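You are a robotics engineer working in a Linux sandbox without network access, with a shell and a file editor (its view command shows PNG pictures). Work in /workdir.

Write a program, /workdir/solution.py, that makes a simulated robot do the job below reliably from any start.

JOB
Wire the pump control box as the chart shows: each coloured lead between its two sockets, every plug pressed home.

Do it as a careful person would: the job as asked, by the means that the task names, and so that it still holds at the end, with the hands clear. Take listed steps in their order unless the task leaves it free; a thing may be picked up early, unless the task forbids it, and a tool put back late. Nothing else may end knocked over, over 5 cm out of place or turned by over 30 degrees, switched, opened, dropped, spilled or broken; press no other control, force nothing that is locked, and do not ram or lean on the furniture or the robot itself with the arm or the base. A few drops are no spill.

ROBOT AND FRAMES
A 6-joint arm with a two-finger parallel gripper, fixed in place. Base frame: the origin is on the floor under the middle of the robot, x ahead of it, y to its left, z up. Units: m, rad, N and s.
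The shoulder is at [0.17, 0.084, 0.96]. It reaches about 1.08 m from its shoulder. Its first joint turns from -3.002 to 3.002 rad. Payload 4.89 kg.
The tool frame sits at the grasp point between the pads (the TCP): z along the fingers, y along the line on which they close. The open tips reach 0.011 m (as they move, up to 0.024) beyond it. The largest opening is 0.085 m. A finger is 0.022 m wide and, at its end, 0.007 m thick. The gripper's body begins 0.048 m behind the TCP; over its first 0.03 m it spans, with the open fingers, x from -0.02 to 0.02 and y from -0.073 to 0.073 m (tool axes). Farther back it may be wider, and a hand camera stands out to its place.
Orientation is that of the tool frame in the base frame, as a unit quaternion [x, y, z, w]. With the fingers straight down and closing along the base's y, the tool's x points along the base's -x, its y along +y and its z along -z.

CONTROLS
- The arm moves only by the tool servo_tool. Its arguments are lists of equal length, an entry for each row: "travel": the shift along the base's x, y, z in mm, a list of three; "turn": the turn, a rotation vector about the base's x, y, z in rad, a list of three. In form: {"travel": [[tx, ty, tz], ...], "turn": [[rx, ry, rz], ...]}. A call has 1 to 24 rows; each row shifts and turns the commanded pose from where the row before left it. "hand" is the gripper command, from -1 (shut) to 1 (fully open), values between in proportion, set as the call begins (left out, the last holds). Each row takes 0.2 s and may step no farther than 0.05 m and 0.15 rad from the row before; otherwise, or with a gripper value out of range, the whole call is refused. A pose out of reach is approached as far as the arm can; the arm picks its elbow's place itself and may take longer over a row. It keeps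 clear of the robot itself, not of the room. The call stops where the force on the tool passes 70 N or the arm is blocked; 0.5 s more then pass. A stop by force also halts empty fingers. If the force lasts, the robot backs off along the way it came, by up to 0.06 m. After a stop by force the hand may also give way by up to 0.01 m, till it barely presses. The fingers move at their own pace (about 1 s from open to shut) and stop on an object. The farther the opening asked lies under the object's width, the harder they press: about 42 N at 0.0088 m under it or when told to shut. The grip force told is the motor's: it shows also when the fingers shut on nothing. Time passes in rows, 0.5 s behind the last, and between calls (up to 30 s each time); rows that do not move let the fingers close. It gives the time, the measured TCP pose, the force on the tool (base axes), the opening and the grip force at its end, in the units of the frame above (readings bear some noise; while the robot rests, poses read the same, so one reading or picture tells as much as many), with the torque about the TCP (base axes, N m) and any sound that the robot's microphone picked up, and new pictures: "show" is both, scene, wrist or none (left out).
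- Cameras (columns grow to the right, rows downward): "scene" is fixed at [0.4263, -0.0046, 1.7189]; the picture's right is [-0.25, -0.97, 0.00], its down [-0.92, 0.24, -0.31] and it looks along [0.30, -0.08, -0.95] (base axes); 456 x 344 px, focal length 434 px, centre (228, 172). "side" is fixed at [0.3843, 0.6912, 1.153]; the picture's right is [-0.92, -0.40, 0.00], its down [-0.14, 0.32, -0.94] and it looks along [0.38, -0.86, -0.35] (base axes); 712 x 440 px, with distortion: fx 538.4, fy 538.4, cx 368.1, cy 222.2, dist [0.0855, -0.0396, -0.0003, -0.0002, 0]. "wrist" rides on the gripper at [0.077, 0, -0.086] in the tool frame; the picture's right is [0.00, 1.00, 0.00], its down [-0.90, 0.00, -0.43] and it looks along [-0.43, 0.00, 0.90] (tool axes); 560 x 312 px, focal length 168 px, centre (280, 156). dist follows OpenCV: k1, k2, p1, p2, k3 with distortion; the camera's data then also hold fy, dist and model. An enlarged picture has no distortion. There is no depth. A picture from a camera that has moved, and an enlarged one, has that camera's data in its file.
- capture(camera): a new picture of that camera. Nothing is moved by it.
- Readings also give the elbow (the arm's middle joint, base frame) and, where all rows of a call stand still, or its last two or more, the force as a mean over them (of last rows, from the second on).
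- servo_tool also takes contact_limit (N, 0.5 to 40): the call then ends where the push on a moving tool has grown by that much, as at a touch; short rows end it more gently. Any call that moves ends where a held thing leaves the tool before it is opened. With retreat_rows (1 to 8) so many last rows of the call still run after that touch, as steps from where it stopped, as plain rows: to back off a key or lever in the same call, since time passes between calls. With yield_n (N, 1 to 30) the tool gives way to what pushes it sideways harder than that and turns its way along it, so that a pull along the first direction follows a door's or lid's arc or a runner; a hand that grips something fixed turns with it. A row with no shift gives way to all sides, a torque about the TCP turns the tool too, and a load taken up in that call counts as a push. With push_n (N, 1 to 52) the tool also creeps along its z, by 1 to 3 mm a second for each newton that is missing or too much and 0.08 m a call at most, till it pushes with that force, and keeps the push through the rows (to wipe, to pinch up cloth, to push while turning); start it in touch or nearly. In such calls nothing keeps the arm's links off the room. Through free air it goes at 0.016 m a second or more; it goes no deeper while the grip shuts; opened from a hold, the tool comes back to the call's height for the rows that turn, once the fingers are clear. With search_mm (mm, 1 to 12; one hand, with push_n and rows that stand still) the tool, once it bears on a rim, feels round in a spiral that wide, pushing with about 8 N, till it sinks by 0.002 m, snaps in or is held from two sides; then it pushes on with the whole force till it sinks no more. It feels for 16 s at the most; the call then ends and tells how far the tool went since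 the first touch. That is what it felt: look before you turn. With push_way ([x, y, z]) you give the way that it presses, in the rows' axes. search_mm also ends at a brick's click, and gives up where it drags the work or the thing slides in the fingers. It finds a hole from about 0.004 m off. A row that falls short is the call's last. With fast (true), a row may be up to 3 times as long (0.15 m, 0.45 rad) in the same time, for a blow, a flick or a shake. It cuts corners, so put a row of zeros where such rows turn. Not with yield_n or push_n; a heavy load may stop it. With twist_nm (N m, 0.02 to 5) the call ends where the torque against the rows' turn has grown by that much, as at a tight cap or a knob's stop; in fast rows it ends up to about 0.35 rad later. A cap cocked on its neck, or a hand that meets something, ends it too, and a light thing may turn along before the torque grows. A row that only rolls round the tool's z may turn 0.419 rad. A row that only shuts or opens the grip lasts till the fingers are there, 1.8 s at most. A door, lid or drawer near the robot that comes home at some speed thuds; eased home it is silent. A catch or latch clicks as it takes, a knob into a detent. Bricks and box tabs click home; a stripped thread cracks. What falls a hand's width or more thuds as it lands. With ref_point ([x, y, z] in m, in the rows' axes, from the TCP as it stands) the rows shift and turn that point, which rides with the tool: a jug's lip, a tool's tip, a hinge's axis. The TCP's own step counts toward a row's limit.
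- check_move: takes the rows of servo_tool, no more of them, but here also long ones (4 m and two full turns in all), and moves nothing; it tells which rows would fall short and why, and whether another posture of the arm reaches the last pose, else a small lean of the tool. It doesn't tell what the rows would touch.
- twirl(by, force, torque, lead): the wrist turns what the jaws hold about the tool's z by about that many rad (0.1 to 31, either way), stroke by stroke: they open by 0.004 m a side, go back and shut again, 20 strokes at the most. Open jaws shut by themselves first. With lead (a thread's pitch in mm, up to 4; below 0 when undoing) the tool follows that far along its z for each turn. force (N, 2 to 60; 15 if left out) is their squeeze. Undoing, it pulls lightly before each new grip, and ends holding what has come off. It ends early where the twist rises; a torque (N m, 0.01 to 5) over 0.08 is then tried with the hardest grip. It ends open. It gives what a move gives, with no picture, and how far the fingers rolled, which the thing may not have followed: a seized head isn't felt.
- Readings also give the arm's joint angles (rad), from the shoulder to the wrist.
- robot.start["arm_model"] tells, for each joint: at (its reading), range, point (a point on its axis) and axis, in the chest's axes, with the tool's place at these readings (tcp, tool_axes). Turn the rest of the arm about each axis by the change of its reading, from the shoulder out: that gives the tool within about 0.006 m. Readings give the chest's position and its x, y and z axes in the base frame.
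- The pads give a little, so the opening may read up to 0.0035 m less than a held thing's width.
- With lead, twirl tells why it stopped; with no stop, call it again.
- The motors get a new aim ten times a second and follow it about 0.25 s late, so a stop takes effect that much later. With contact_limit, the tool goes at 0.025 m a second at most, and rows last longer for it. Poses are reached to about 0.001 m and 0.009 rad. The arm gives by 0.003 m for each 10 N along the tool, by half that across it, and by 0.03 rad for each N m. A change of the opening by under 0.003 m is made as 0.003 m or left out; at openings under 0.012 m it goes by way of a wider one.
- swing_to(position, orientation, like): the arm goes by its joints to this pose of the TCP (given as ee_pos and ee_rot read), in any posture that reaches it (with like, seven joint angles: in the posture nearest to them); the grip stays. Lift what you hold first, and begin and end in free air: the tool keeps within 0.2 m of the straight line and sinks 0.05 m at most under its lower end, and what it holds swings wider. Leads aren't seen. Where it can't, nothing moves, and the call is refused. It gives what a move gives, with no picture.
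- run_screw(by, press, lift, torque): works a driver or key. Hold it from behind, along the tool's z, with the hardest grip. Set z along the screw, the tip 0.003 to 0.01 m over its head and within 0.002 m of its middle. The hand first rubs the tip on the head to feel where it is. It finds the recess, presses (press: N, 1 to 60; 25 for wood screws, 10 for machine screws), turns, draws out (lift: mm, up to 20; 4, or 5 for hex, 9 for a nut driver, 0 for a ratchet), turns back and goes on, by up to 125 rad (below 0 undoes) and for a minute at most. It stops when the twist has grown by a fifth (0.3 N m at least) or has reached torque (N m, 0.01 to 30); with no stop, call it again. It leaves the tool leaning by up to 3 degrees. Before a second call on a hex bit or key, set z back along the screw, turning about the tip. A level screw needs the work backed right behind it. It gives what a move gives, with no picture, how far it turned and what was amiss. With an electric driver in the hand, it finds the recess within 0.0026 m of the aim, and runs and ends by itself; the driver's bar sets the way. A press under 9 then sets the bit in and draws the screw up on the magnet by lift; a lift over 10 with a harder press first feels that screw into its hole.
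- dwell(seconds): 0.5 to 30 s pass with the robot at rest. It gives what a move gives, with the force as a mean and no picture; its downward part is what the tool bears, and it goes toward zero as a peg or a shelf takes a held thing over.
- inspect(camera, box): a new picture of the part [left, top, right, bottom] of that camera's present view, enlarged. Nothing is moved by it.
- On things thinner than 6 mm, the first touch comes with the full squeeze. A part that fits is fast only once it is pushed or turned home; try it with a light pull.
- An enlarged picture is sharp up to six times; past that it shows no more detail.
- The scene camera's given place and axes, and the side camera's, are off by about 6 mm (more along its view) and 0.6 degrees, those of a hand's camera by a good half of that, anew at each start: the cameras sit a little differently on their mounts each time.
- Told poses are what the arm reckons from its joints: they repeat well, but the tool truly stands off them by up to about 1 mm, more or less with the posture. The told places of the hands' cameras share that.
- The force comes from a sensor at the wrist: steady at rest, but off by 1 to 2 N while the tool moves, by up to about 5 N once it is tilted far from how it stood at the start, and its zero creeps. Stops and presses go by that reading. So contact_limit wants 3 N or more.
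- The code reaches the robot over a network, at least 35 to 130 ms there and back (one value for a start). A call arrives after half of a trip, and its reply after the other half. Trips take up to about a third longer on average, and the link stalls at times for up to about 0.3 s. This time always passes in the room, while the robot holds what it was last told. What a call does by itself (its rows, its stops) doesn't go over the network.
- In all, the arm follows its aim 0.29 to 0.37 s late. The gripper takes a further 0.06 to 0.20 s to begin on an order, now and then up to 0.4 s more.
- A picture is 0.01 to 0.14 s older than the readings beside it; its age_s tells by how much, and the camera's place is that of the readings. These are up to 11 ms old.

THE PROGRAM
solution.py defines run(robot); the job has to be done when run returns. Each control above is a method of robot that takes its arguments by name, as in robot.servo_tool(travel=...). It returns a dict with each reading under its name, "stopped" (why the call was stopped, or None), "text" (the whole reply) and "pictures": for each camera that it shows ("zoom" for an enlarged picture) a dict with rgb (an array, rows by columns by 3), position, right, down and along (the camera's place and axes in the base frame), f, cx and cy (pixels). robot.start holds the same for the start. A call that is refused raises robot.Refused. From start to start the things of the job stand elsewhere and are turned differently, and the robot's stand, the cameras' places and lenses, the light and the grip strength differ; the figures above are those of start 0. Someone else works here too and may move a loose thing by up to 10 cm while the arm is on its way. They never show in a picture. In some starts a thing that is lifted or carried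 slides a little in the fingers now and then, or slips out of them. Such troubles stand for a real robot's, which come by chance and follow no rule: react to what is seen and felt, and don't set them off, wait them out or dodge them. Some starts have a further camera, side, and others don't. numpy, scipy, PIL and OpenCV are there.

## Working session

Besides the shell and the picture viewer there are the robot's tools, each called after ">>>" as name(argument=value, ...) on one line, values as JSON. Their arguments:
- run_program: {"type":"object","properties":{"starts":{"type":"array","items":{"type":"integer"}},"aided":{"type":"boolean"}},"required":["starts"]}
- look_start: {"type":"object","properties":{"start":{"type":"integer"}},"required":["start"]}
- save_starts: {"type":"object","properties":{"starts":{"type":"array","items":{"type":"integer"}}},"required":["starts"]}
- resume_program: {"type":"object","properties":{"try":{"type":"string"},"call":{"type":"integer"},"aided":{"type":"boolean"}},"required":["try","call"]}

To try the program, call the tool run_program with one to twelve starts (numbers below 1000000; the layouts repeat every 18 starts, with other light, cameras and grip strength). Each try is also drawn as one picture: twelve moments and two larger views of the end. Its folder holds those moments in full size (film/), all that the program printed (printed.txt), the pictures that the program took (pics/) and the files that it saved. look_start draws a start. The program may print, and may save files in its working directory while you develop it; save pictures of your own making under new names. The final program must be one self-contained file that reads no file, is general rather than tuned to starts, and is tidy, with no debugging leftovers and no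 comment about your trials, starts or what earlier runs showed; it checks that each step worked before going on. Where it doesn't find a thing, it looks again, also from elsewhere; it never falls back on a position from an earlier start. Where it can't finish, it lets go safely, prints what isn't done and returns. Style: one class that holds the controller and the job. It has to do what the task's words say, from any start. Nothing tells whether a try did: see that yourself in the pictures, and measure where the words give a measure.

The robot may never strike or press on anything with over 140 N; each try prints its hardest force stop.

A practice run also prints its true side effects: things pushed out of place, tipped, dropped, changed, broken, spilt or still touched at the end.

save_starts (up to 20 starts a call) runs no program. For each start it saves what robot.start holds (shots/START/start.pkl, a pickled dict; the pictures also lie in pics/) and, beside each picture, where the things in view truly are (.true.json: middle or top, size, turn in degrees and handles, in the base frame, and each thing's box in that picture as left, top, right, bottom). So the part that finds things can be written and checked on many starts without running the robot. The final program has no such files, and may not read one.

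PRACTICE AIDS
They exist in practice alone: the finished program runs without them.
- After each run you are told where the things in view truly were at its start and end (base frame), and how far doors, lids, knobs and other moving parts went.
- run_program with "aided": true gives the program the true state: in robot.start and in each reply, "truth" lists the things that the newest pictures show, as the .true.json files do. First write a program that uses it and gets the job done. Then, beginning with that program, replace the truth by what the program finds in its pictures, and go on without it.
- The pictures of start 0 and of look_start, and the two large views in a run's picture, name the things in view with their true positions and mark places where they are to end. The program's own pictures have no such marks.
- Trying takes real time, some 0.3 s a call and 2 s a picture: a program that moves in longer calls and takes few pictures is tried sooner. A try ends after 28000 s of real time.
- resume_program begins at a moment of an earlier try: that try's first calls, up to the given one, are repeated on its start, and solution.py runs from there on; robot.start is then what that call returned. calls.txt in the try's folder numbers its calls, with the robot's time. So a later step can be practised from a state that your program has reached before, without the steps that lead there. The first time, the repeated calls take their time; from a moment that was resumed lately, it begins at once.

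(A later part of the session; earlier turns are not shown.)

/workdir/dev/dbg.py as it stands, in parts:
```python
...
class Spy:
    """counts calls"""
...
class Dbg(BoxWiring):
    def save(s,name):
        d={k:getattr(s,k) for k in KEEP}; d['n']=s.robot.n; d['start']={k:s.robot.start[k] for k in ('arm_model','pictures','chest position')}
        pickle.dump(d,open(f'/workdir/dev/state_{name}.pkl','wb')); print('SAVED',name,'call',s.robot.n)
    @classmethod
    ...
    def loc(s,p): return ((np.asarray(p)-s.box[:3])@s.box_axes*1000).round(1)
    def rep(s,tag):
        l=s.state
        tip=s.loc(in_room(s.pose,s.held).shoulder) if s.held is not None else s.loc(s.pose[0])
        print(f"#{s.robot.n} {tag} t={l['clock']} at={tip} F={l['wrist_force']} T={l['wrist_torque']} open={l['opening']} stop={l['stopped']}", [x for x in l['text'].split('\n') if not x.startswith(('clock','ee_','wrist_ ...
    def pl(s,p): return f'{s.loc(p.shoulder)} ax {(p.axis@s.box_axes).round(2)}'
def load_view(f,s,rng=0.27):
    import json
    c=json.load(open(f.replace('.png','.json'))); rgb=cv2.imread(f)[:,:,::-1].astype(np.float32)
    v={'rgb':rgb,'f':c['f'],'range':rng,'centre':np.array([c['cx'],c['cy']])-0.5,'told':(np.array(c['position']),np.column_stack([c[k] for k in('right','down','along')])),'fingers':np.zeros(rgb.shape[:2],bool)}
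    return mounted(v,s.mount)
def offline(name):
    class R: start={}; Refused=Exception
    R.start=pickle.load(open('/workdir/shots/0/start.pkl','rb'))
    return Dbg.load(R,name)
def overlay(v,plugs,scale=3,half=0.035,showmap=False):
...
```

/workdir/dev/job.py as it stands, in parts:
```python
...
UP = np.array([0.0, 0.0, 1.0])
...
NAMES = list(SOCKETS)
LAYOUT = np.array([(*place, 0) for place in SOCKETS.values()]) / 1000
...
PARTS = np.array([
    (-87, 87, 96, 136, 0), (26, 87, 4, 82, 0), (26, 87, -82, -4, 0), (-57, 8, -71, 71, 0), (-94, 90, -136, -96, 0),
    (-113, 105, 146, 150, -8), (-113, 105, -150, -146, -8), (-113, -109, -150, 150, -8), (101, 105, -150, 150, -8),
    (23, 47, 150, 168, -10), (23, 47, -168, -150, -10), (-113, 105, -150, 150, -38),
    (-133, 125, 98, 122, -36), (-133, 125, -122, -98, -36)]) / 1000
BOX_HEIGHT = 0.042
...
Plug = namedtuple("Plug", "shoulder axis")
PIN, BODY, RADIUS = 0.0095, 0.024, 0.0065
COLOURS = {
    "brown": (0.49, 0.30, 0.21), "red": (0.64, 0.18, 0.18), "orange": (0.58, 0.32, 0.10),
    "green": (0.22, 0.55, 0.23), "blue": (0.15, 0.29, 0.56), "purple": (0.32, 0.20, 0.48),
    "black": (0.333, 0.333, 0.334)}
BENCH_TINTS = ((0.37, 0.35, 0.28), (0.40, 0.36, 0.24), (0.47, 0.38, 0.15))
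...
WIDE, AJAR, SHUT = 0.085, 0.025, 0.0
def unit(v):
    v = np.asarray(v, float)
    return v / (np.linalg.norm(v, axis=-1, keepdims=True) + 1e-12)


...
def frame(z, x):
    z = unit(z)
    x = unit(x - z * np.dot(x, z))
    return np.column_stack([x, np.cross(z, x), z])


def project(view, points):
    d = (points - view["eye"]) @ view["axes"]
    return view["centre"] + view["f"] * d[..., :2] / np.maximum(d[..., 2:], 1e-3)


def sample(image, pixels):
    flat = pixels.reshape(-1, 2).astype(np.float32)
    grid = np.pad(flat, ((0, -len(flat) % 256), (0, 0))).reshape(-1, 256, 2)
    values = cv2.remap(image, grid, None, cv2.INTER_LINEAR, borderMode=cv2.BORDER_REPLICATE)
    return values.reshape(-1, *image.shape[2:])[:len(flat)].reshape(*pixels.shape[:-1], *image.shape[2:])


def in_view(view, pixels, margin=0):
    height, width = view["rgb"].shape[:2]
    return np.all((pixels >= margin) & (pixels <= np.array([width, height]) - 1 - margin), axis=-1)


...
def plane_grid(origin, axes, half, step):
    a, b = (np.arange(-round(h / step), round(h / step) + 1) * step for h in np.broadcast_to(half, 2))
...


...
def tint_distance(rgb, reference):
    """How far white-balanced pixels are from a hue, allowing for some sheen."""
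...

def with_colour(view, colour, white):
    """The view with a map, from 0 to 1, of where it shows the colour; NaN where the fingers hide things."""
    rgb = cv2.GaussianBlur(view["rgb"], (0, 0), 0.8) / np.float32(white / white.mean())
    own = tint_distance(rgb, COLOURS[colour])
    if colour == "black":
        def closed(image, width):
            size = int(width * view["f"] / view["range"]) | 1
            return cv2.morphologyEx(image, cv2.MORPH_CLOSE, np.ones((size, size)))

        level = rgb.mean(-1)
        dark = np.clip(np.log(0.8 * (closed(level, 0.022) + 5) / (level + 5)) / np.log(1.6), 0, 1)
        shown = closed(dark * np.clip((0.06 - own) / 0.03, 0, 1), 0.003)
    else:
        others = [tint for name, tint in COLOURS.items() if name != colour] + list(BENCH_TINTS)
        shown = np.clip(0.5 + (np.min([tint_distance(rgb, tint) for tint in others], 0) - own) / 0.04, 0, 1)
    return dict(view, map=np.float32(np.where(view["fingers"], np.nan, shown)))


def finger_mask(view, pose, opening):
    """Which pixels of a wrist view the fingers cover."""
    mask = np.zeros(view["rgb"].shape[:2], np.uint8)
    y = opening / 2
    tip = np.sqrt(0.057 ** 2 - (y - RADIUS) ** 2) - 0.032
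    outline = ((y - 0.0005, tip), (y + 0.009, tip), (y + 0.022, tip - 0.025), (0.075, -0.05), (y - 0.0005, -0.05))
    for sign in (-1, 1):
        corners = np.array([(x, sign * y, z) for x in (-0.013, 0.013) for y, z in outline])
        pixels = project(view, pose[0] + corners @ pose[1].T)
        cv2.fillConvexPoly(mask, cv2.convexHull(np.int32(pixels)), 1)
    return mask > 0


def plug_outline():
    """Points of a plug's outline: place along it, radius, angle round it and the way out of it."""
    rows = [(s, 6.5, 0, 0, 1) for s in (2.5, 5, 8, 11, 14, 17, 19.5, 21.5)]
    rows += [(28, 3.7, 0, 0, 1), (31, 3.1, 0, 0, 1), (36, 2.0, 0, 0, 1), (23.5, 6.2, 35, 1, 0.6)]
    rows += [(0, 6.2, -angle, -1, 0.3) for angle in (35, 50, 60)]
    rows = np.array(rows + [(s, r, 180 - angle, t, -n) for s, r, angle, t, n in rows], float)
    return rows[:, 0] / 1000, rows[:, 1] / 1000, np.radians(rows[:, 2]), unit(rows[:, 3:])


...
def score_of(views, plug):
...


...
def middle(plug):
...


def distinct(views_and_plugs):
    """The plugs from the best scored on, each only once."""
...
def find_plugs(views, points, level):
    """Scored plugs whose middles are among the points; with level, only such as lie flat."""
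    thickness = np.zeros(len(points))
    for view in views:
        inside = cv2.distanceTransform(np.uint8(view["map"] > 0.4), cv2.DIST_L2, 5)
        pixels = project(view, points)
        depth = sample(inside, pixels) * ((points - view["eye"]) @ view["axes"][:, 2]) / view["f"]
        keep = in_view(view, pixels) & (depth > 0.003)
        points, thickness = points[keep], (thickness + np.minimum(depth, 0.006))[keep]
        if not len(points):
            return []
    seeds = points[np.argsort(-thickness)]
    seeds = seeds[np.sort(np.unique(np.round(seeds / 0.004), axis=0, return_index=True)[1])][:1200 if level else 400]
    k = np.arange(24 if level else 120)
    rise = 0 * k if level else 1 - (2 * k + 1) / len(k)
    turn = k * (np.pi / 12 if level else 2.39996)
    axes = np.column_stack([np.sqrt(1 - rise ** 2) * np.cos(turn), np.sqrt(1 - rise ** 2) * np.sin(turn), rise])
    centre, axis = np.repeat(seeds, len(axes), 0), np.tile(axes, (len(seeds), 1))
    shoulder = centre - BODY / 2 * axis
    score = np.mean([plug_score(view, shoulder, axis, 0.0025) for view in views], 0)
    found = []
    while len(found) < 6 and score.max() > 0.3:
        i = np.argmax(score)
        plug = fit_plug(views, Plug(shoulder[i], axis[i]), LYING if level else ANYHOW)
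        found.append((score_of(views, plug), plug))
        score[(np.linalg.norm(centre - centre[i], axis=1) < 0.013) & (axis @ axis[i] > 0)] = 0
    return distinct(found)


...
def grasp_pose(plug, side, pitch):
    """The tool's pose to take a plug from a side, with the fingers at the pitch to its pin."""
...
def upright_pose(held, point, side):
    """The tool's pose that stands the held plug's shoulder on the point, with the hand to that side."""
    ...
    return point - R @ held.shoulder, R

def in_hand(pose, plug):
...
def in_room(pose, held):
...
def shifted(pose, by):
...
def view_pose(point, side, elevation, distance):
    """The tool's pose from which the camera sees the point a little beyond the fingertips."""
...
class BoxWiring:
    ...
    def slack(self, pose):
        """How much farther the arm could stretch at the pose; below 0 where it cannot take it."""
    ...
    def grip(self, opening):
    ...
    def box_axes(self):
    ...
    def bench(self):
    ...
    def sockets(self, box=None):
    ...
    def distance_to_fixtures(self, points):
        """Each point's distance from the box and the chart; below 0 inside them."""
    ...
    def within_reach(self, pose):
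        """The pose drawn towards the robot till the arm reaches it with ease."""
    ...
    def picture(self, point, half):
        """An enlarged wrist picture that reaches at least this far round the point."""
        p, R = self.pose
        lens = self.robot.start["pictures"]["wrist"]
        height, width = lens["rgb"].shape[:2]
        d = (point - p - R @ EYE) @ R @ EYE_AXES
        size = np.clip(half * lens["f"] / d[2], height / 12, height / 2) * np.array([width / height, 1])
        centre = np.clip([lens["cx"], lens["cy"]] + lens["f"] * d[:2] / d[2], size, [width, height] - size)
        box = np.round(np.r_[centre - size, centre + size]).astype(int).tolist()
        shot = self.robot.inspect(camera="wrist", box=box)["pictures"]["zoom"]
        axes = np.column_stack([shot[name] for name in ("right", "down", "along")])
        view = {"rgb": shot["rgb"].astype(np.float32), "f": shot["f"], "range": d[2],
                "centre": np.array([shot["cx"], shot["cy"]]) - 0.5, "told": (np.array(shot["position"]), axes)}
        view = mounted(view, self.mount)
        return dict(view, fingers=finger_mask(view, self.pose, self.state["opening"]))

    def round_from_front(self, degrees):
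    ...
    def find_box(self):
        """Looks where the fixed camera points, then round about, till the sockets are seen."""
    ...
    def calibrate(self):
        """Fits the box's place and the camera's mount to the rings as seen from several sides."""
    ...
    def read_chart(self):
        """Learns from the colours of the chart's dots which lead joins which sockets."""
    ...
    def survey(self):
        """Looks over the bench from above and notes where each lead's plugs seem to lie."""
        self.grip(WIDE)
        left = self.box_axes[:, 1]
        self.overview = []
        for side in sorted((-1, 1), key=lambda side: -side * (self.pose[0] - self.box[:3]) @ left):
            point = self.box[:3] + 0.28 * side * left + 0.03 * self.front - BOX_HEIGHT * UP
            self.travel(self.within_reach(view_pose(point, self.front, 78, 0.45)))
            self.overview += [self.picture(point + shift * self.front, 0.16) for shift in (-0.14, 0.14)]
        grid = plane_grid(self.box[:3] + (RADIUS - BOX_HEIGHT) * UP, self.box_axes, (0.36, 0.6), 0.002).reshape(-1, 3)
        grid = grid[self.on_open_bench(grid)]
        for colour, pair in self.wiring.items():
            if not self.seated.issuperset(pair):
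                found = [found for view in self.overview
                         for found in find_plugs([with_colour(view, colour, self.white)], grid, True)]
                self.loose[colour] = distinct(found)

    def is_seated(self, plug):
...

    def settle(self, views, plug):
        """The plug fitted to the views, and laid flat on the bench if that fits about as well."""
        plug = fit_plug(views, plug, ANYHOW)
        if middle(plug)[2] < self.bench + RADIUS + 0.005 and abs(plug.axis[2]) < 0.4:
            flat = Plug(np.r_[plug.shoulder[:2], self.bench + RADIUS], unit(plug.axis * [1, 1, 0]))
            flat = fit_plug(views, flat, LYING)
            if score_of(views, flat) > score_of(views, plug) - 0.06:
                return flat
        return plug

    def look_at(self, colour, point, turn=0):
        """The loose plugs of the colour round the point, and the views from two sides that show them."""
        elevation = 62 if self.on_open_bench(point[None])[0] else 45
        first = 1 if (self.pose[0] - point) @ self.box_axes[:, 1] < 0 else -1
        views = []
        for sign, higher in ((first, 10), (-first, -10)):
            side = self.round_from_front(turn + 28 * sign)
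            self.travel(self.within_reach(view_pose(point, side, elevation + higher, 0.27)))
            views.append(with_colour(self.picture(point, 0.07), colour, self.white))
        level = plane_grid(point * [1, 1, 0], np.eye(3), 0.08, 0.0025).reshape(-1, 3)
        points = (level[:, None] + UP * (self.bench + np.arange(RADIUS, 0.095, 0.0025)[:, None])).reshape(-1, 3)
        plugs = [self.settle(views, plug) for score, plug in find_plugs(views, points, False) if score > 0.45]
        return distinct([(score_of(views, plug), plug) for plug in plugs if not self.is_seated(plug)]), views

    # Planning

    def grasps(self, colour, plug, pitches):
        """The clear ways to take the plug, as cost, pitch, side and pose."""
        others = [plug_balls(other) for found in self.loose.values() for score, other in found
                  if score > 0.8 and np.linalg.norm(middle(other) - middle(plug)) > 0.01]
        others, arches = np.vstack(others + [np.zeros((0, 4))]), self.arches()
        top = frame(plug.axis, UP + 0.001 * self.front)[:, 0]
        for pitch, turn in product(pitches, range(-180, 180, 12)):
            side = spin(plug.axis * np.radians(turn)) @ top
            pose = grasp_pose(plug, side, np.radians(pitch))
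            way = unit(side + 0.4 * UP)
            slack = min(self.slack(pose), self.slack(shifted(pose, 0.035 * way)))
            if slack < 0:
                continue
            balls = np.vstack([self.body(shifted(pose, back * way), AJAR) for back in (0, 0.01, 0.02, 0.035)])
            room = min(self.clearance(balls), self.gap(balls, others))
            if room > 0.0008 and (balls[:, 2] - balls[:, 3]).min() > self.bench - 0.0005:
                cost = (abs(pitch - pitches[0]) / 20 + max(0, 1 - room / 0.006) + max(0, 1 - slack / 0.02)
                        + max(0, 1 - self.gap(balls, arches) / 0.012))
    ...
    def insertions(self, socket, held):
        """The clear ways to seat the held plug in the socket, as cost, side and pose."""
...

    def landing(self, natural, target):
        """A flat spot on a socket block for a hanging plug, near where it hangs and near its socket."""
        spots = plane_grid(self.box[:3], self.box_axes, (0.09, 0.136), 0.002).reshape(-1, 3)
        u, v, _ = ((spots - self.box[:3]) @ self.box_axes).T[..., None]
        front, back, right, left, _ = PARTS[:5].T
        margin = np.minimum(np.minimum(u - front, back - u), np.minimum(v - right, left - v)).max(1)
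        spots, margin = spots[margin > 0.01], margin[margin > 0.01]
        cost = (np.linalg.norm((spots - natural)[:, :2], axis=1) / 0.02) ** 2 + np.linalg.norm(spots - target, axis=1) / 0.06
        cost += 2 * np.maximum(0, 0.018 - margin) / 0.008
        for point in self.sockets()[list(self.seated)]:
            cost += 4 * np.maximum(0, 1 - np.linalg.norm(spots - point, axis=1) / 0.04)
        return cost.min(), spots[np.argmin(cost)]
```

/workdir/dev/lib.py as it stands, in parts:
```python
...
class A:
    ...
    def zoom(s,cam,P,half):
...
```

>>> resume_program(try="010_start12", call=21)

```text
start 12: the program crashed; ended at 68 s after 27 calls; force stops 0; side effects: none; picture: runs/011_start12/film.png
truly, at the start (base frame, m): brown lead middle [0.812, 0.338, 0.743]; brown plug middle [0.814, 0.274, 0.746], turned -18.0 degrees; brown plug middle [0.774, 0.287, 0.746], turned -18.0 degrees; red lead middle [0.702, 0.346, 0.743]; red plug middle [0.713, 0.284, 0.746], turned -9.0 degrees; red plug middle [0.672, 0.29, 0.746], turned -9.0 degrees; blue lead middle [0.537, 0.205, 0.743]; blue plug middle [0.526, 0.14, 0.746], turned -28.0 degrees; blue plug middle [0.49, 0.159, 0.746], turned -27.0 degrees; green lead middle [0.473, 0.392, 0.742]; green plug middle [0.545, 0.33, 0.746], turned 36.0 degrees; green plug middle [0.511, 0.305, 0.746], turned 36.0 degrees; black lead middle [0.776, -0.278, 0.743]; black plug middle [0.772, -0.214, 0.746], turned 23.0 degrees; black plug middle [0.733, -0.23, 0.746], turned 23.0 degrees; orange lead middle [0.684, -0.229, 0.743]
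truly, at the end (base frame, m): brown lead middle [0.812, 0.338, 0.743]; brown plug middle [0.814, 0.274, 0.746], turned -18.0 degrees; brown plug middle [0.774, 0.287, 0.746], turned -18.0 degrees; red lead middle [0.702, 0.346, 0.743]; red plug middle [0.713, 0.284, 0.746], turned -9.0 degrees; red plug middle [0.672, 0.29, 0.746], turned -9.0 degrees; blue lead middle [0.537, 0.205, 0.743]; blue plug middle [0.526, 0.14, 0.746], turned -28.0 degrees; blue plug middle [0.49, 0.159, 0.746], turned -27.0 degrees; green lead middle [0.473, 0.392, 0.742]; green plug middle [0.545, 0.33, 0.746], turned 36.0 degrees; green plug middle [0.511, 0.305, 0.746], turned 36.0 degrees; black lead middle [0.734, -0.069, 0.858]; black plug middle [0.732, -0.046, 0.803], turned 18.0 degrees; black plug middle [0.728, -0.086, 0.794], turned 22.0 degrees; orange lead middle [0.684, -0.229, 0.743]
x [ 0.38 -0.92  0.  ] [np.float32(0.82), np.float32(0.78), np.float32(0.96)]
#29 near t=43.2 at=[  70.1 -275.7  -10.8] F=[-1.6, 1.0, 0.4] T=[-0.18, -0.23, -0.12] open=0.0248 stop=None []
#30 at t=44.2 at=[  71.4 -276.2  -18.7] F=[-1.4, 1.1, 0.3] T=[-0.16, -0.18, -0.1] open=0.0248 stop=None []
err [ 0.8428 -0.3938 -0.2313]
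Plug(shoulder=array([ 0.0031, -0.    ,  0.034 ]), axis=array([-0.5716, -0.    , -0.8205]))
#31 shut t=45.8 at=[  60.1 -248.7  -35.2] F=[-1.6, 0.9, 0.8] T=[-0.15, -0.22, -0.14] open=0.0119 stop=None ['mean force: [-1.42, 1.14, 0.63]']
other 0.04249349730215381
inhand 0.5349562 0.53820896 [-0.1412 -0.3201 -0.2027] [0.     0.0021 0.    ]
spot [ 62. -64.   0.] [ 66.  -76.9   0. ]
#34 hover t=52.2 at=[  55.  -101.9   76.1] F=[0.6, 1.3, -0.3] T=[-0.15, 0.06, -0.09] open=0.0119 stop=None []
inhand 0.4585406 0.44340092 [ 0.0433 -0.7352  0.0621] [ 0.     -0.0026  0.    ]
SAVED b call 38
#39 over t=55.3 at=[  58.  -116.5   13.9] F=[-0.3, 1.6, -0.4] T=[-0.19, -0.04, -0.11] open=0.0119 stop=None []
#41 search t=60.7 at=[  58.3 -115.3    0.7] F=[1.1, 1.8, 0.8] T=[-0.21, -0.01, -0.16] open=0.0119 stop=stopped in row 1: it sank and bears again, or is held from two sides; the commanded pose is now the measured one ['mean force: [-1.89, 2.88, 8.89]', 'the tool went since the first touch: [-0.0013, 0.0002, -0.0083]', 'heard: snap', 'stopped in row 1: it sank and bears again, or is held from two sides; the commanded pose is now the measured one']
#43 open t=62.2 at=[  58.3 -115.3    0.7] F=[0.2, 2.1, 0.2] T=[-0.21, 0.05, -0.16] open=0.0248 stop=None ['mean force: [0.4, 1.94, 0.27]']
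[(np.float32(0.61), '[  73.9 -114.7  -35.5] ax [0.99 0.11 0.  ]'), (np.float32(0.61), '[ 20.1 -65.9  -3.3] ax [ 0.27  0.91 -0.32]'), (np.float32(0.59), '[  86.4 -140.5  -28.7] ax [ 0.15 -0.08  0.99]'), (np.float32(0.58), '[ 63.7 -90.8  -5.1] ax [-0.91  0.15  0.37]')]
SAVED c call 48
Traceback (most recent call last):
  File "solution.py", line 49, in run
    plug=take(s,c,found,views,0); inhand(s,c)
  File "solution.py", line 5, in take
    cost,pitch,side,pose=min(s.grasps(c,plug,(35,45)),key=lambda g:g[0]+0.5*(1-g[2]@s.front))
                         ~~~^^^^^^^^^^^^^^^^^^^^^^^^^^^^^^^^^^^^^^^^^^^^^^^^^^^^^^^^^^^^^^^^^
ValueError: min() iterable argument is empty
```

```bash
cd /workdir; head -5 runs/011_start12/printed.txt; ls runs/011_start12 runs/011_start12/pics; cat runs/011_start12/calls.txt | tail -28 | cut -c1-150; python3 dev/mont.py dev/m1.png 3 1 runs/011_start12/pics/0{28,33,35,36,38,40,42,46,48}*zoom.png
```

```text
[(np.float32(0.82), '[  60.  -248.9  -35.5] ax [ 0.37 -0.93  0.  ]'), (np.float32(0.81), '[  98.7 -232.8  -35.5] ax [ 0.36 -0.93  0.  ]')]
#27 pre t=40.8 at=[  70.  -274.4   16.8] F=[-1.4, 1.0, 0.4] T=[-0.16, -0.21, -0.12] open=0.0248 stop=None ['mean force: [-1.43, 0.87, 0.35]']
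pitch 35 refit [  59.5 -249.   -35.5] ax [ 0.38 -0.92  0.  ] [np.float32(0.82), np.float32(0.78), np.float32(0.96)]
#29 near t=43.2 at=[  70.1 -275.7  -10.8] F=[-1.6, 1.0, 0.4] T=[-0.18, -0.23, -0.12] open=0.0248 stop=None []
#30 at t=44.2 at=[  71.4 -276.2  -18.7] F=[-1.4, 1.1, 0.3] T=[-0.16, -0.18, -0.1] open=0.0248 stop=None []
runs/011_start12:
calls.txt
film
film.png
inhand33.png
inhand36.png
pics
printed.txt
solution.py

runs/011_start12/pics:
026_zoom.json
026_zoom.png
028_zoom.json
028_zoom.png
031_zoom.json
031_zoom.png
035_zoom.json
035_zoom.png
041_zoom.json
041_zoom.png
044_zoom.json
044_zoom.png
045_zoom.json
045_zoom.png
047_zoom.json
047_zoom.png
049_zoom.json
049_zoom.png
052_zoom.json
052_zoom.png
056_zoom.json
056_zoom.png
059_zoom.json
059_zoom.png
21 26.6 s inspect
22 30.6 s servo_tool
23 30.7 s inspect
24 33.2 s servo_tool
25 33.3 s inspect
26 39.1 s servo_tool
27 40.8 s servo_tool
28 41.0 s inspect
29 43.2 s servo_tool
30 44.2 s servo_tool
31 45.8 s servo_tool
32 47.1 s servo_tool
33 47.2 s inspect
34 52.2 s servo_tool
35 52.3 s inspect
36 52.4 s inspect
37 54.1 s servo_tool
38 54.3 s inspect
39 55.3 s servo_tool
40 55.4 s inspect
41 60.7 s servo_tool
42 60.8 s inspect
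43 62.2 s servo_tool
44 63.3 s servo_tool
45 64.9 s servo_tool
46 65.1 s inspect
47 67.6 s servo_tool
48 67.7 s inspect[ WARN:0@0.020] global loadsave.cpp:275 findDecoder imread_('runs/011_start12/pics/033*zoom.png'): can't open/read file: check file path/integrity
[ WARN:0@0.029] global loadsave.cpp:275 findDecoder imread_('runs/011_start12/pics/036*zoom.png'): can't open/read file: check file path/integrity
[ WARN:0@0.029] global loadsave.cpp:275 findDecoder imread_('runs/011_start12/pics/038*zoom.png'): can't open/read file: check file path/integrity
[ WARN:0@0.029] global loadsave.cpp:275 findDecoder imread_('runs/011_start12/pics/040*zoom.png'): can't open/read file: check file path/integrity
[ WARN:0@0.029] global loadsave.cpp:275 findDecoder imread_('runs/011_start12/pics/042*zoom.png'): can't open/read file: check file path/integrity
[ WARN:0@0.029] global loadsave.cpp:275 findDecoder imread_('runs/011_start12/pics/046*zoom.png'): can't open/read file: check file path/integrity
[ WARN:0@0.029] global loadsave.cpp:275 findDecoder imread_('runs/011_start12/pics/048*zoom.png'): can't open/read file: check file path/integrity
```

```bash
cd /workdir; python3 dev/mont.py dev/m1.png 3 1 $(ls runs/011_start12/pics/*zoom.png)
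```

```text
(no output)
```

View /workdir/dev/m1.png

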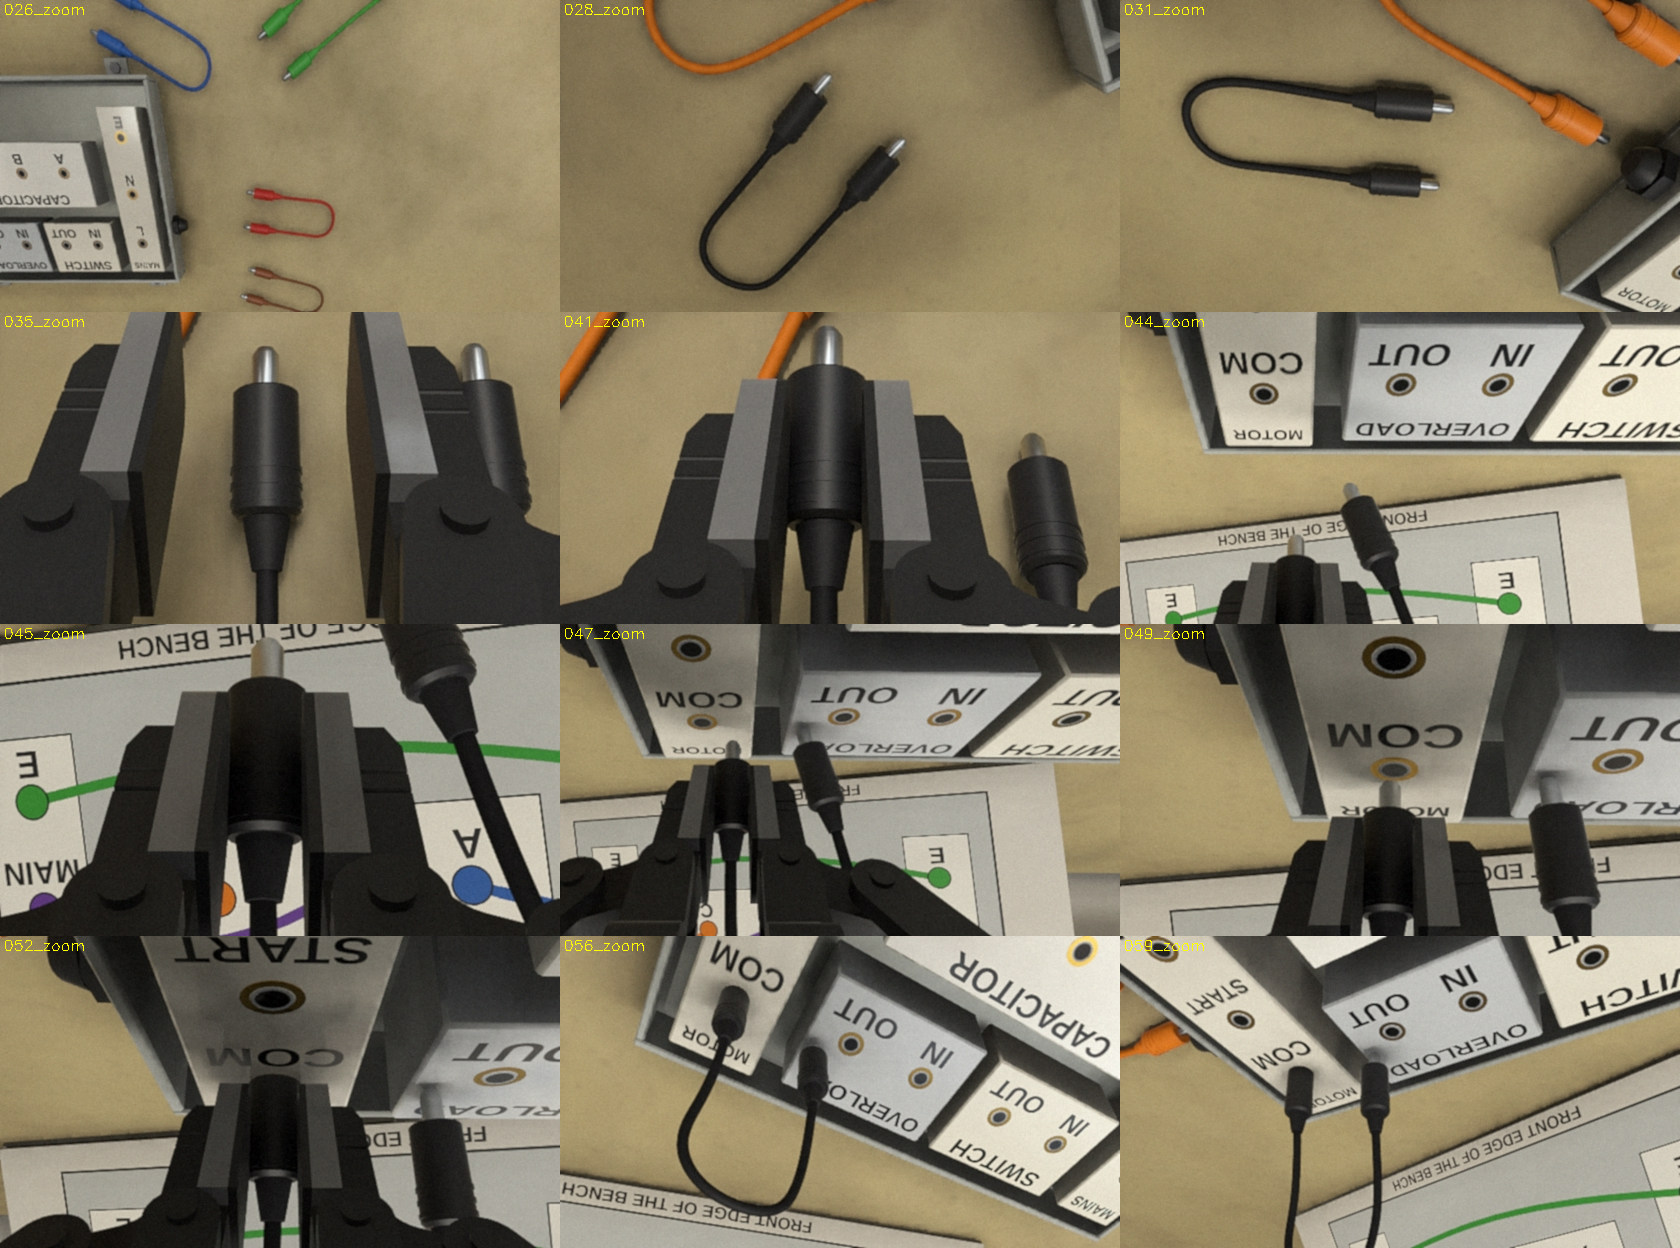

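```bash
cd /workdir/dev; python3 - <<'EOF'
s=open('job.py').read()
a=s.index('def with_colour'); b=s.index('def plug_outline')
s=s[:a]+'''def with_colour(view, colour, white):
    """The view with a map, from 0 to 1, of where it shows the colour; NaN where that cannot be told."""
    rgb = cv2.GaussianBlur(view["rgb"], (0, 0), 0.8) / np.float32(white / white.mean())
    own = tint_distance(rgb, COLOURS[colour])
    if colour != "black":
        others = [tint for name, tint in COLOURS.items() if name != colour] + list(BENCH_TINTS)
        shown = np.clip(0.5 + (np.min([tint_distance(rgb, tint) for tint in others], 0) - own) / 0.04, 0, 1)
        return dict(view, map=np.float32(np.where(view["fingers"], np.nan, shown)))

    def filtered(image, how, width):
        size = int(width * view["f"] / view["range"]) | 1
        return cv2.morphologyEx(image, how, np.ones((size, size)))

    level = rgb.mean(-1)
    dark = np.clip(np.log(0.7 * (filtered(level, cv2.MORPH_CLOSE, 0.04) + 5) / (level + 5)) / np.log(1.5), 0, 1)
    shown = filtered(dark * np.clip((0.06 - own) / 0.03, 0, 1), cv2.MORPH_OPEN, 0.002)
    shown = filtered(shown, cv2.MORPH_CLOSE, 0.003)
    return dict(view, map=np.float32(np.where(view["fingers"] | view["hollows"] & (shown > 0.3), np.nan, shown)))


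def covered(view, *solids):
    """Which pixels the convex solids, each given by its corners, cover."""
    mask = np.zeros(view["rgb"].shape[:2], np.uint8)
    for corners in solids:
        cv2.fillConvexPoly(mask, cv2.convexHull(np.int32(np.round(project(view, corners)))), 1)
    return mask > 0


def finger_corners(opening):
    y = opening / 2
    tip = np.sqrt(0.057 ** 2 - (y - RADIUS) ** 2) - 0.033
    outline = ((y, tip), (y + 0.008, tip), (y + 0.022, tip - 0.025), (0.075, -0.05), (y, -0.05))
    return np.array([[(x, sign * y, z) for x in (-0.012, 0.012) for y, z in outline] for sign in (-1, 1)])


'''+s[b:]
s=s.replace('''        return dict(view, fingers=finger_mask(view, self.pose, self.state["opening"]))
''','''        return dict(view, fingers=covered(view, *(p + finger_corners(self.state["opening"]) @ R.T)))

    def colour_view(self, view, colour):
        """The view with its map of the colour, for which the dark hollows of the box do not count as black."""
        def corners(part, grown, bottom):
            front, back, right, left, top = part + grown * np.array([-1, 1, -1, 1, 0])
            return self.box[:3] + np.array(list(product((front, back), (right, left), (top, bottom)))) @ self.box_axes.T

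        whole = [corners(np.r_[PARTS[11, :4], 0], 0.002, -BOX_HEIGHT)]
        whole += [corners(gland, 0.004, -BOX_HEIGHT) for gland in PARTS[9:11]]
        hollows = covered(view, *whole) & ~covered(view, *(corners(block, -0.001, 0) for block in PARTS[:5]))
        return with_colour(dict(view, hollows=hollows), colour, self.white)
''')
s=s.replace("with_colour(view, colour, self.white)], grid","self.colour_view(view, colour)], grid")
s=s.replace("views.append(with_colour(self.picture(point, 0.07), colour, self.white))","views.append(self.colour_view(self.picture(point, 0.07), colour))")
s=s.replace('''        plugs = [self.settle(views, plug) for score, plug in find_plugs(views, points, False) if score > 0.45]
''','''        points = points[self.distance_to_fixtures(points) > 0.003]
        plugs = [self.settle(views, plug) for score, plug in find_plugs(views, points, False) if score > 0.35]
''')
s=s.replace('''    def settle(''','''    def settle(''')
s=s.replace('''    inside = cv2.distanceTransform(np.uint8(view["map"] > 0.4)''','''    inside = cv2.distanceTransform(np.uint8(view["map"] > 0.4)''')
open('job.py','w').write(s)
EOF
cat > t11.py <<'EOF'
from dbg import *
import glob
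s=offline('c'); fs=sorted(glob.glob('../runs/011_start12/pics/*zoom.png'))[-2:]
ims=[]
for c,ff in (('black',fs),):
    views=[s.colour_view(load_view(f,s),c) for f in ff]
    point=s.sockets()[6]; t0=time.time()
    level = plane_grid(point * [1, 1, 0], np.eye(3), 0.08, 0.0025).reshape(-1, 3)
    points = (level[:, None] + UP * (s.bench + np.arange(RADIUS, 0.095, 0.0025)[:, None])).reshape(-1, 3)
    print(time.time()-t0); points = points[s.distance_to_fixtures(points) > 0.003]; print(time.time()-t0)
    F=find_plugs(views,points,False); print([(round(sc,2),s.pl(p)) for sc,p in F],time.time()-t0)
    G=[p for _,p in F]
    ims.append(np.hstack([overlay(v,G,showmap=m,half=0.06) for v in views for m in (0,1)]))
cv2.imwrite('m1.png',np.vstack(ims))
EOF
python3 t11.py
```

```text
0.0028984546661376953
0.3465876579284668
[(np.float32(0.77), '[  58.3 -116.1   -0.1] ax [-0.  0.  1.]')] 0.5947277545928955
```

View /workdir/dev/m1.png

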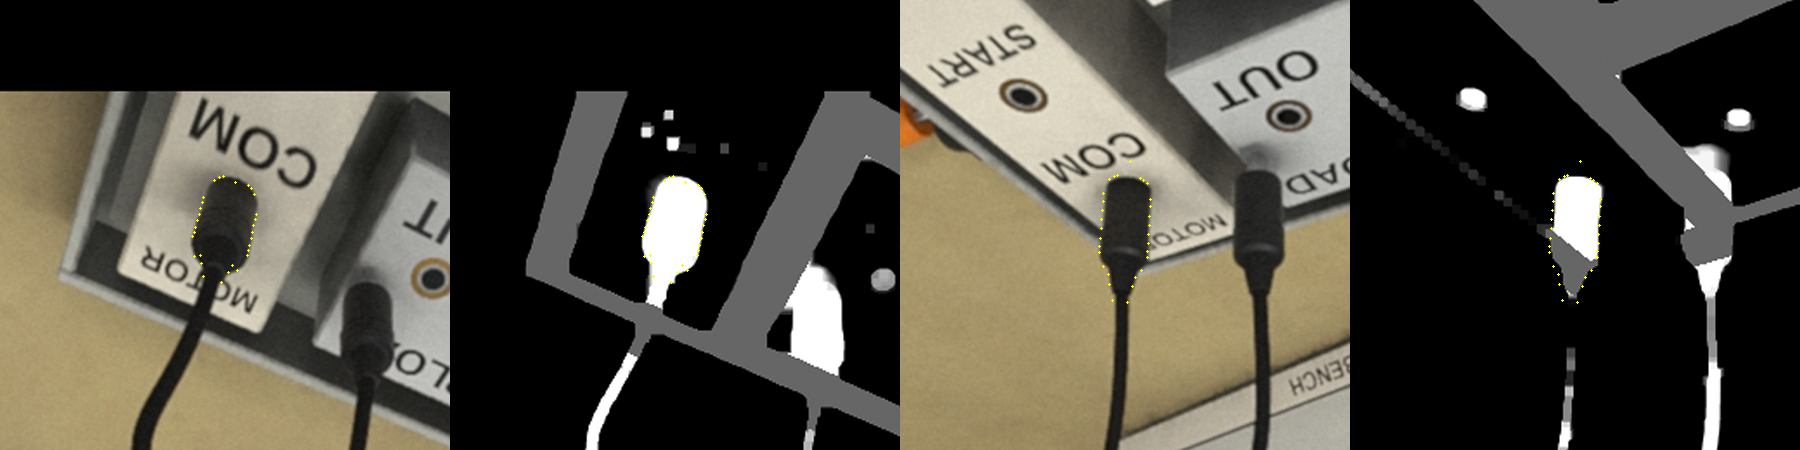

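```bash
cd /workdir/dev; python3 - <<'EOF'
s=open('job.py').read()
s=s.replace('''        inside = cv2.distanceTransform(np.uint8(view["map"] > 0.4), cv2.DIST_L2, 5)
        pixels = project(view, points)
        depth = sample(inside, pixels) * ((points - view["eye"]) @ view["axes"][:, 2]) / view["f"]
        keep = in_view(view, pixels) & (depth > 0.003)
        points, thickness = points[keep], (thickness + np.minimum(depth, 0.006))[keep]
''','''        sure, maybe = view["map"] > 0.4, ~(view["map"] <= 0.4) & ~view["fingers"]
        inside = np.dstack([cv2.distanceTransform(np.uint8(mask), cv2.DIST_L2, 5) for mask in (sure, maybe)])
        pixels = project(view, points)
        depth = sample(inside, pixels).T * ((points - view["eye"]) @ view["axes"][:, 2]) / view["f"]
        keep = in_view(view, pixels) & (depth[1] > 0.003)
        points, thickness = points[keep], (thickness + np.minimum(depth[0], 0.006))[keep]
''')
s=s.replace('''    seeds = points[np.argsort(-thickness)]
''','''    seeds = points[np.argsort(-thickness)][:np.sum(thickness > 0.002 * len(views)) + 1]
''')
a=s.index('    def look_at'); b=s.index('    # Planning')
s=s[:a]+'''    def look_at(self, colour, point, turn=0):
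        """The loose plugs of the colour round the point, and the views from two sides that show them."""
        elevations = (70, 50) if point[2] < self.box[2] else (34, 24)
        first = 1 if (self.pose[0] - point) @ self.box_axes[:, 1] < 0 else -1
        views = []
        for sign, elevation in zip((first, -first), elevations):
            side = self.round_from_front(turn + 26 * sign)
            self.travel(self.within_reach(view_pose(point, side, elevation, 0.25)))
            views.append(self.colour_view(self.picture(point, 0.07), colour))
        level = plane_grid(point * [1, 1, 0], np.eye(3), 0.08, 0.0025).reshape(-1, 3)
        points = (level[:, None] + UP * (self.bench + np.arange(RADIUS, 0.095, 0.0025)[:, None])).reshape(-1, 3)
        points = points[self.distance_to_fixtures(points) > 0.003]
        plugs = [self.settle(views, plug) for score, plug in find_plugs(views, points, False) if score > 0.35]
        found = distinct([(score_of(views, plug), plug) for plug in plugs if not self.is_seated(plug)])
        return [(score, plug) for score, plug in found if score > max(0.45, found[0][0] - 0.2)], views

    def locate(self, colour, most):
        """The lead's loose plugs, sought where they were last seen and then all over the bench."""
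        for fresh in (False, True):
            if fresh:
                self.survey()
            guesses, tried = [middle(plug) for _, plug in self.loose.get(colour, [])], []
            for guess in guesses[:4 if fresh else 1]:
                point = np.mean([other for other in guesses[:2] + [guess] if np.linalg.norm(other - guess) < 0.06], 0)
                if all(np.linalg.norm(point - other) > 0.04 for other in tried):
                    tried.append(point)
                    found, views = self.look_at(colour, point)
                    if found:
                        self.loose[colour] = found[:most]
                        return [plug for _, plug in found[:most]], views
        return [], []

'''+s[b:]
a=s.index('    def landing')
s=s[:a]+'''    def landing(self, socket, hang, target):
        """The cost and place of a flat spot for the lead's other plug, which hangs this far off the held one."""
        spots = plane_grid(self.box[:3], self.box_axes, (0.09, 0.136), 0.002).reshape(-1, 3)
        u, v, _ = ((spots - self.box[:3]) @ self.box_axes).T[..., None]
        front, back, right, left, _ = PARTS[:5].T
        margin = np.minimum(np.minimum(u - front, back - u), np.minimum(v - right, left - v)).max(1)
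        spots, margin, sockets = spots[margin > 0.01], margin[margin > 0.01], self.sockets()
        cost = (np.linalg.norm((spots - sockets[socket] - hang)[:, :2], axis=1) / 0.025) ** 2
        cost += np.linalg.norm(spots - sockets[target], axis=1) / 0.06 + np.maximum(0, 0.018 - margin) / 0.004
        for point in sockets[[socket, *self.seated]]:
            cost += 6 * np.maximum(0, 1 - np.linalg.norm(spots - point, axis=1) / 0.042)
        return cost.min(), spots[np.argmin(cost)]

    def plan(self, colour, plugs, empty):
        """The best plug, grasp and socket to go on with, or None."""
        plans, endings = [], {}
        for plug in plugs:
            for cost, pitch, side, pose in self.grasps(colour, plug, (35, 45)):
                others = [(other.shoulder - plug.shoulder) @ pose[1][:, 1] for other in plugs if other is not plug]
                hand = np.sign(sum(others)) if len(empty) == 2 else 0
                if (pitch, hand) not in endings:
                    endings[pitch, hand] = list(self.endings(in_hand(pose, plug), empty, hand))
                for ending, socket, lean in endings[pitch, hand]:
                    twist = 0.6 * (1 - side @ lean) * abs(plug.axis[2])
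                    plans.append((cost + ending + twist, Plan(plug, pitch, side, socket, lean)))
        return min(plans, key=lambda plan: plan[0])[1] if plans else None

    def endings(self, held, empty, hand):
        """Cost, socket and lean for seating a plug whose partner hangs to that hand of the tool."""
        for socket, target in zip(empty, empty[::-1]):
            for cost, lean, pose in self.insertions(socket, held):
                if hand:
                    cost += 0.5 * self.landing(socket, 0.031 * hand * pose[1][:, 1], target)[0]
                yield cost, socket, lean

    # Handling

    def holds(self):
        return 0.009 < self.state["opening"] < 0.0155

    def take(self, colour, plug, pitch, side, views):
        """Grips the plug, if a last look finds it still there."""
        way = unit(side + 0.4 * UP)
        if not self.travel(shifted(grasp_pose(plug, side, np.radians(pitch)), 0.035 * way)):
            return False
        self.grip(AJAR)
        view = self.colour_view(self.picture(middle(plug), 0.03), colour)
        plug = self.settle(views + [view], plug)
        if score_of([view], plug) < 0.35:
            return False
        pose = grasp_pose(plug, frame(plug.axis, side)[:, 0], np.radians(pitch))
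        if self.servo([shifted(pose, 0.01 * way)], contact_limit=6):
            self.servo([pose], contact_limit=5)
        if np.linalg.norm(self.pose[0] - pose[0]) < 0.0025:
            held = in_hand(self.pose, plug)
            self.grip(SHUT)
            if self.holds():
                self.held = held
                return True
        self.let_go(way)
        return False

    def let_go(self, way):
        self.grip(AJAR)
        self.held = None
        self.servo([self.within_reach(shifted(self.pose, 0.045 * way))])

    def hanging_tip(self, colour):
        """Where the tip of the other plug hangs, from that of the held one, or None."""
        held = in_room(self.pose, self.held)
        view = self.colour_view(self.picture(held.shoulder - 0.03 * UP, 0.09), colour)
        sheet = np.column_stack([self.pose[1][:, 1], UP])
        points = plane_grid(middle(held) - 0.05 * UP, sheet, (0.08, 0.09), 0.002).reshape(-1, 3)
        points = points[np.linalg.norm(points - middle(held), axis=1) > 0.018]
        for score, plug in find_plugs([view], points, False):
            if score > 0.45 and plug.axis[2] > 0.5 and np.linalg.norm(middle(plug) - middle(held)) > 0.018:
                return plug.shoulder - PIN * plug.axis - held.shoulder + PIN * UP
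        return None

    def land_partner(self, colour, socket, target, lean):
        """Carries the lead over the box and stands its hanging plug on a flat spot."""
        self.servo([self.within_reach(shifted(self.pose, 0.06 * UP))])
        point = self.sockets()[socket]
        if not (self.travel(upright_pose(self.held, point + 0.11 * UP, lean), (0.14, 0.18, 0.22)) and self.holds()):
            return False
        hang = self.hanging_tip(colour)
        if hang is None:
            return True
        spot = self.landing(socket, hang, target)[1]
        self.loose[colour] = [(0, Plug(spot + PIN * UP, UP))]
        over = spot - hang * [1, 1, 0]
        down = max(-hang[2] - 0.008, 0.004) + PIN
        route = [upright_pose(self.held, over + height * UP, lean) for height in (0.11, down)]
        return self.servo(route, 0.015) and self.holds()

    def seat(self, socket, lean):
        """Feels the held plug into the socket and presses it home."""
        point = self.sockets()[socket]
        over = upright_pose(self.held, point + (PIN + 0.004) * UP, lean)
        for reach, force in ((5, 22), (8, 27)):
            self.servo([over], 0.015, contact_limit=8)
            if not self.holds():
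                return False
            self.stay(push_n=force, push_way=[0, 0, -1], search_mm=reach)
            if "snap" in self.state["text"]:
                self.seated.add(socket)
                return True
            self.servo([(self.pose[0] * [1, 1, 0] + over[0] * UP, self.pose[1])])
        return False

    def wire(self, colour):
        pair = self.wiring[colour]
        for _ in range(8):
            empty = [socket for socket in pair if socket not in self.seated]
            if not empty:
                self.loose.pop(colour, None)
                return
            plugs, views = self.locate(colour, len(empty))
            plan = self.plan(colour, plugs, empty)
            if plan is None:
                return
            if not self.take(colour, plan.plug, plan.pitch, plan.side, views):
                continue
            if len(empty) == 2:
                there = self.land_partner(colour, plan.socket, sum(pair) - plan.socket, plan.lean)
            else:
                self.servo([shifted(self.pose, 0.012 * UP)])
                goal = upright_pose(self.held, self.sockets()[plan.socket] + 0.022 * UP, plan.lean)
                there = self.travel(goal, (0, 0.06, 0.09))
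            if there:
                self.seat(plan.socket, plan.lean)
            self.let_go(unit(plan.lean + 0.4 * UP))

    def work(self):
        self.find_box()
        self.read_chart()
        self.calibrate()
        self.survey()
        for colour in sorted(self.wiring, key=lambda colour: -LAYOUT[list(self.wiring[colour]), 0].sum()):
            self.wire(colour)
'''
s=s.replace('''PIN, BODY, RADIUS =''','''Plan = namedtuple("Plan", "plug pitch side socket lean")
PIN, BODY, RADIUS =''')
open('job.py','w').write(s)

s=open('dbg.py').read()
s=s.replace('''def load_view(''','''    def look_at(s,c,point,turn=0):
        found,views=super().look_at(c,point,turn); print(f'#{s.robot.n} look',c,s.loc(point),[f'{sc:.2f} {s.pl(p)}' for sc,p in found]); return found,views
    def survey(s):
        super().survey(); print(f'#{s.robot.n} survey',{c:[f'{sc:.2f}' for sc,p in f[:3]] for c,f in s.loose.items()})
    def plan(s,c,plugs,empty):
        t0=time.process_time(); p=super().plan(c,plugs,empty)
        ang=lambda v:round(np.degrees(np.arctan2(-(v@s.box_axes)[1],-(v@s.box_axes)[0])))
        print('  plan',p and (s.pl(p.plug),p.pitch,ang(p.side),NAMES[p.socket],ang(p.lean)),round(time.process_time()-t0,1)); return p
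    def take(s,*a):
        r=super().take(*a); print(f'#{s.robot.n}  take',r,s.state['opening']); return r
    def hanging_tip(s,c):
        h=super().hanging_tip(c); print(f'#{s.robot.n}  hang',h if h is None else (h@s.box_axes*1000).round(1)); return h
    def stay(s,rows=1,**k):
        super().stay(rows,**k)
        if 'push_n' in k: print(f'#{s.robot.n}  press',s.state['clock'],s.loc(in_room(s.pose,s.held).shoulder),[x[:75] for x in s.state['text'].split('\\n') if x.startswith(('mean','the tool','heard','stopped'))])
    def servo(s,poses,*a,**k):
        r=super().servo(poses,*a,**k); e=np.linalg.norm(s.pose[0]-poses[-1][0])*1000
        if not r or e>4 or 'heard' in s.state['text']: s.rep(f'   servo err {e:.1f}')
        return r
    def travel(s,*a,**k):
        r=super().travel(*a,**k)
        if not r: print(f'#{s.robot.n}   travel failed',s.loc(a[0][0]),s.slack(a[0]))
        return r
    def wire(s,c):
        s.save(f'{s.name}_{c}'); super().wire(c); print('DONE',c,s.seated.issuperset(s.wiring[c]),s.state['clock'])
    name=os.path.basename(os.getcwd())
def load_view(''')
open('dbg.py','w').write(s)
EOF
mkdir -p states; sed -i "s#/workdir/dev/state_#/workdir/dev/states/#g" dbg.py; rm state_*.pkl
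cat > ../solution.py <<'EOF'
import sys; sys.path.insert(0,'/workdir/dev')
from dbg import *
def run(robot):
    s=Dbg(Spy(robot)); t0=time.time()
    s.work(); print(time.time()-t0)
EOF
```

```text
(no output)
```

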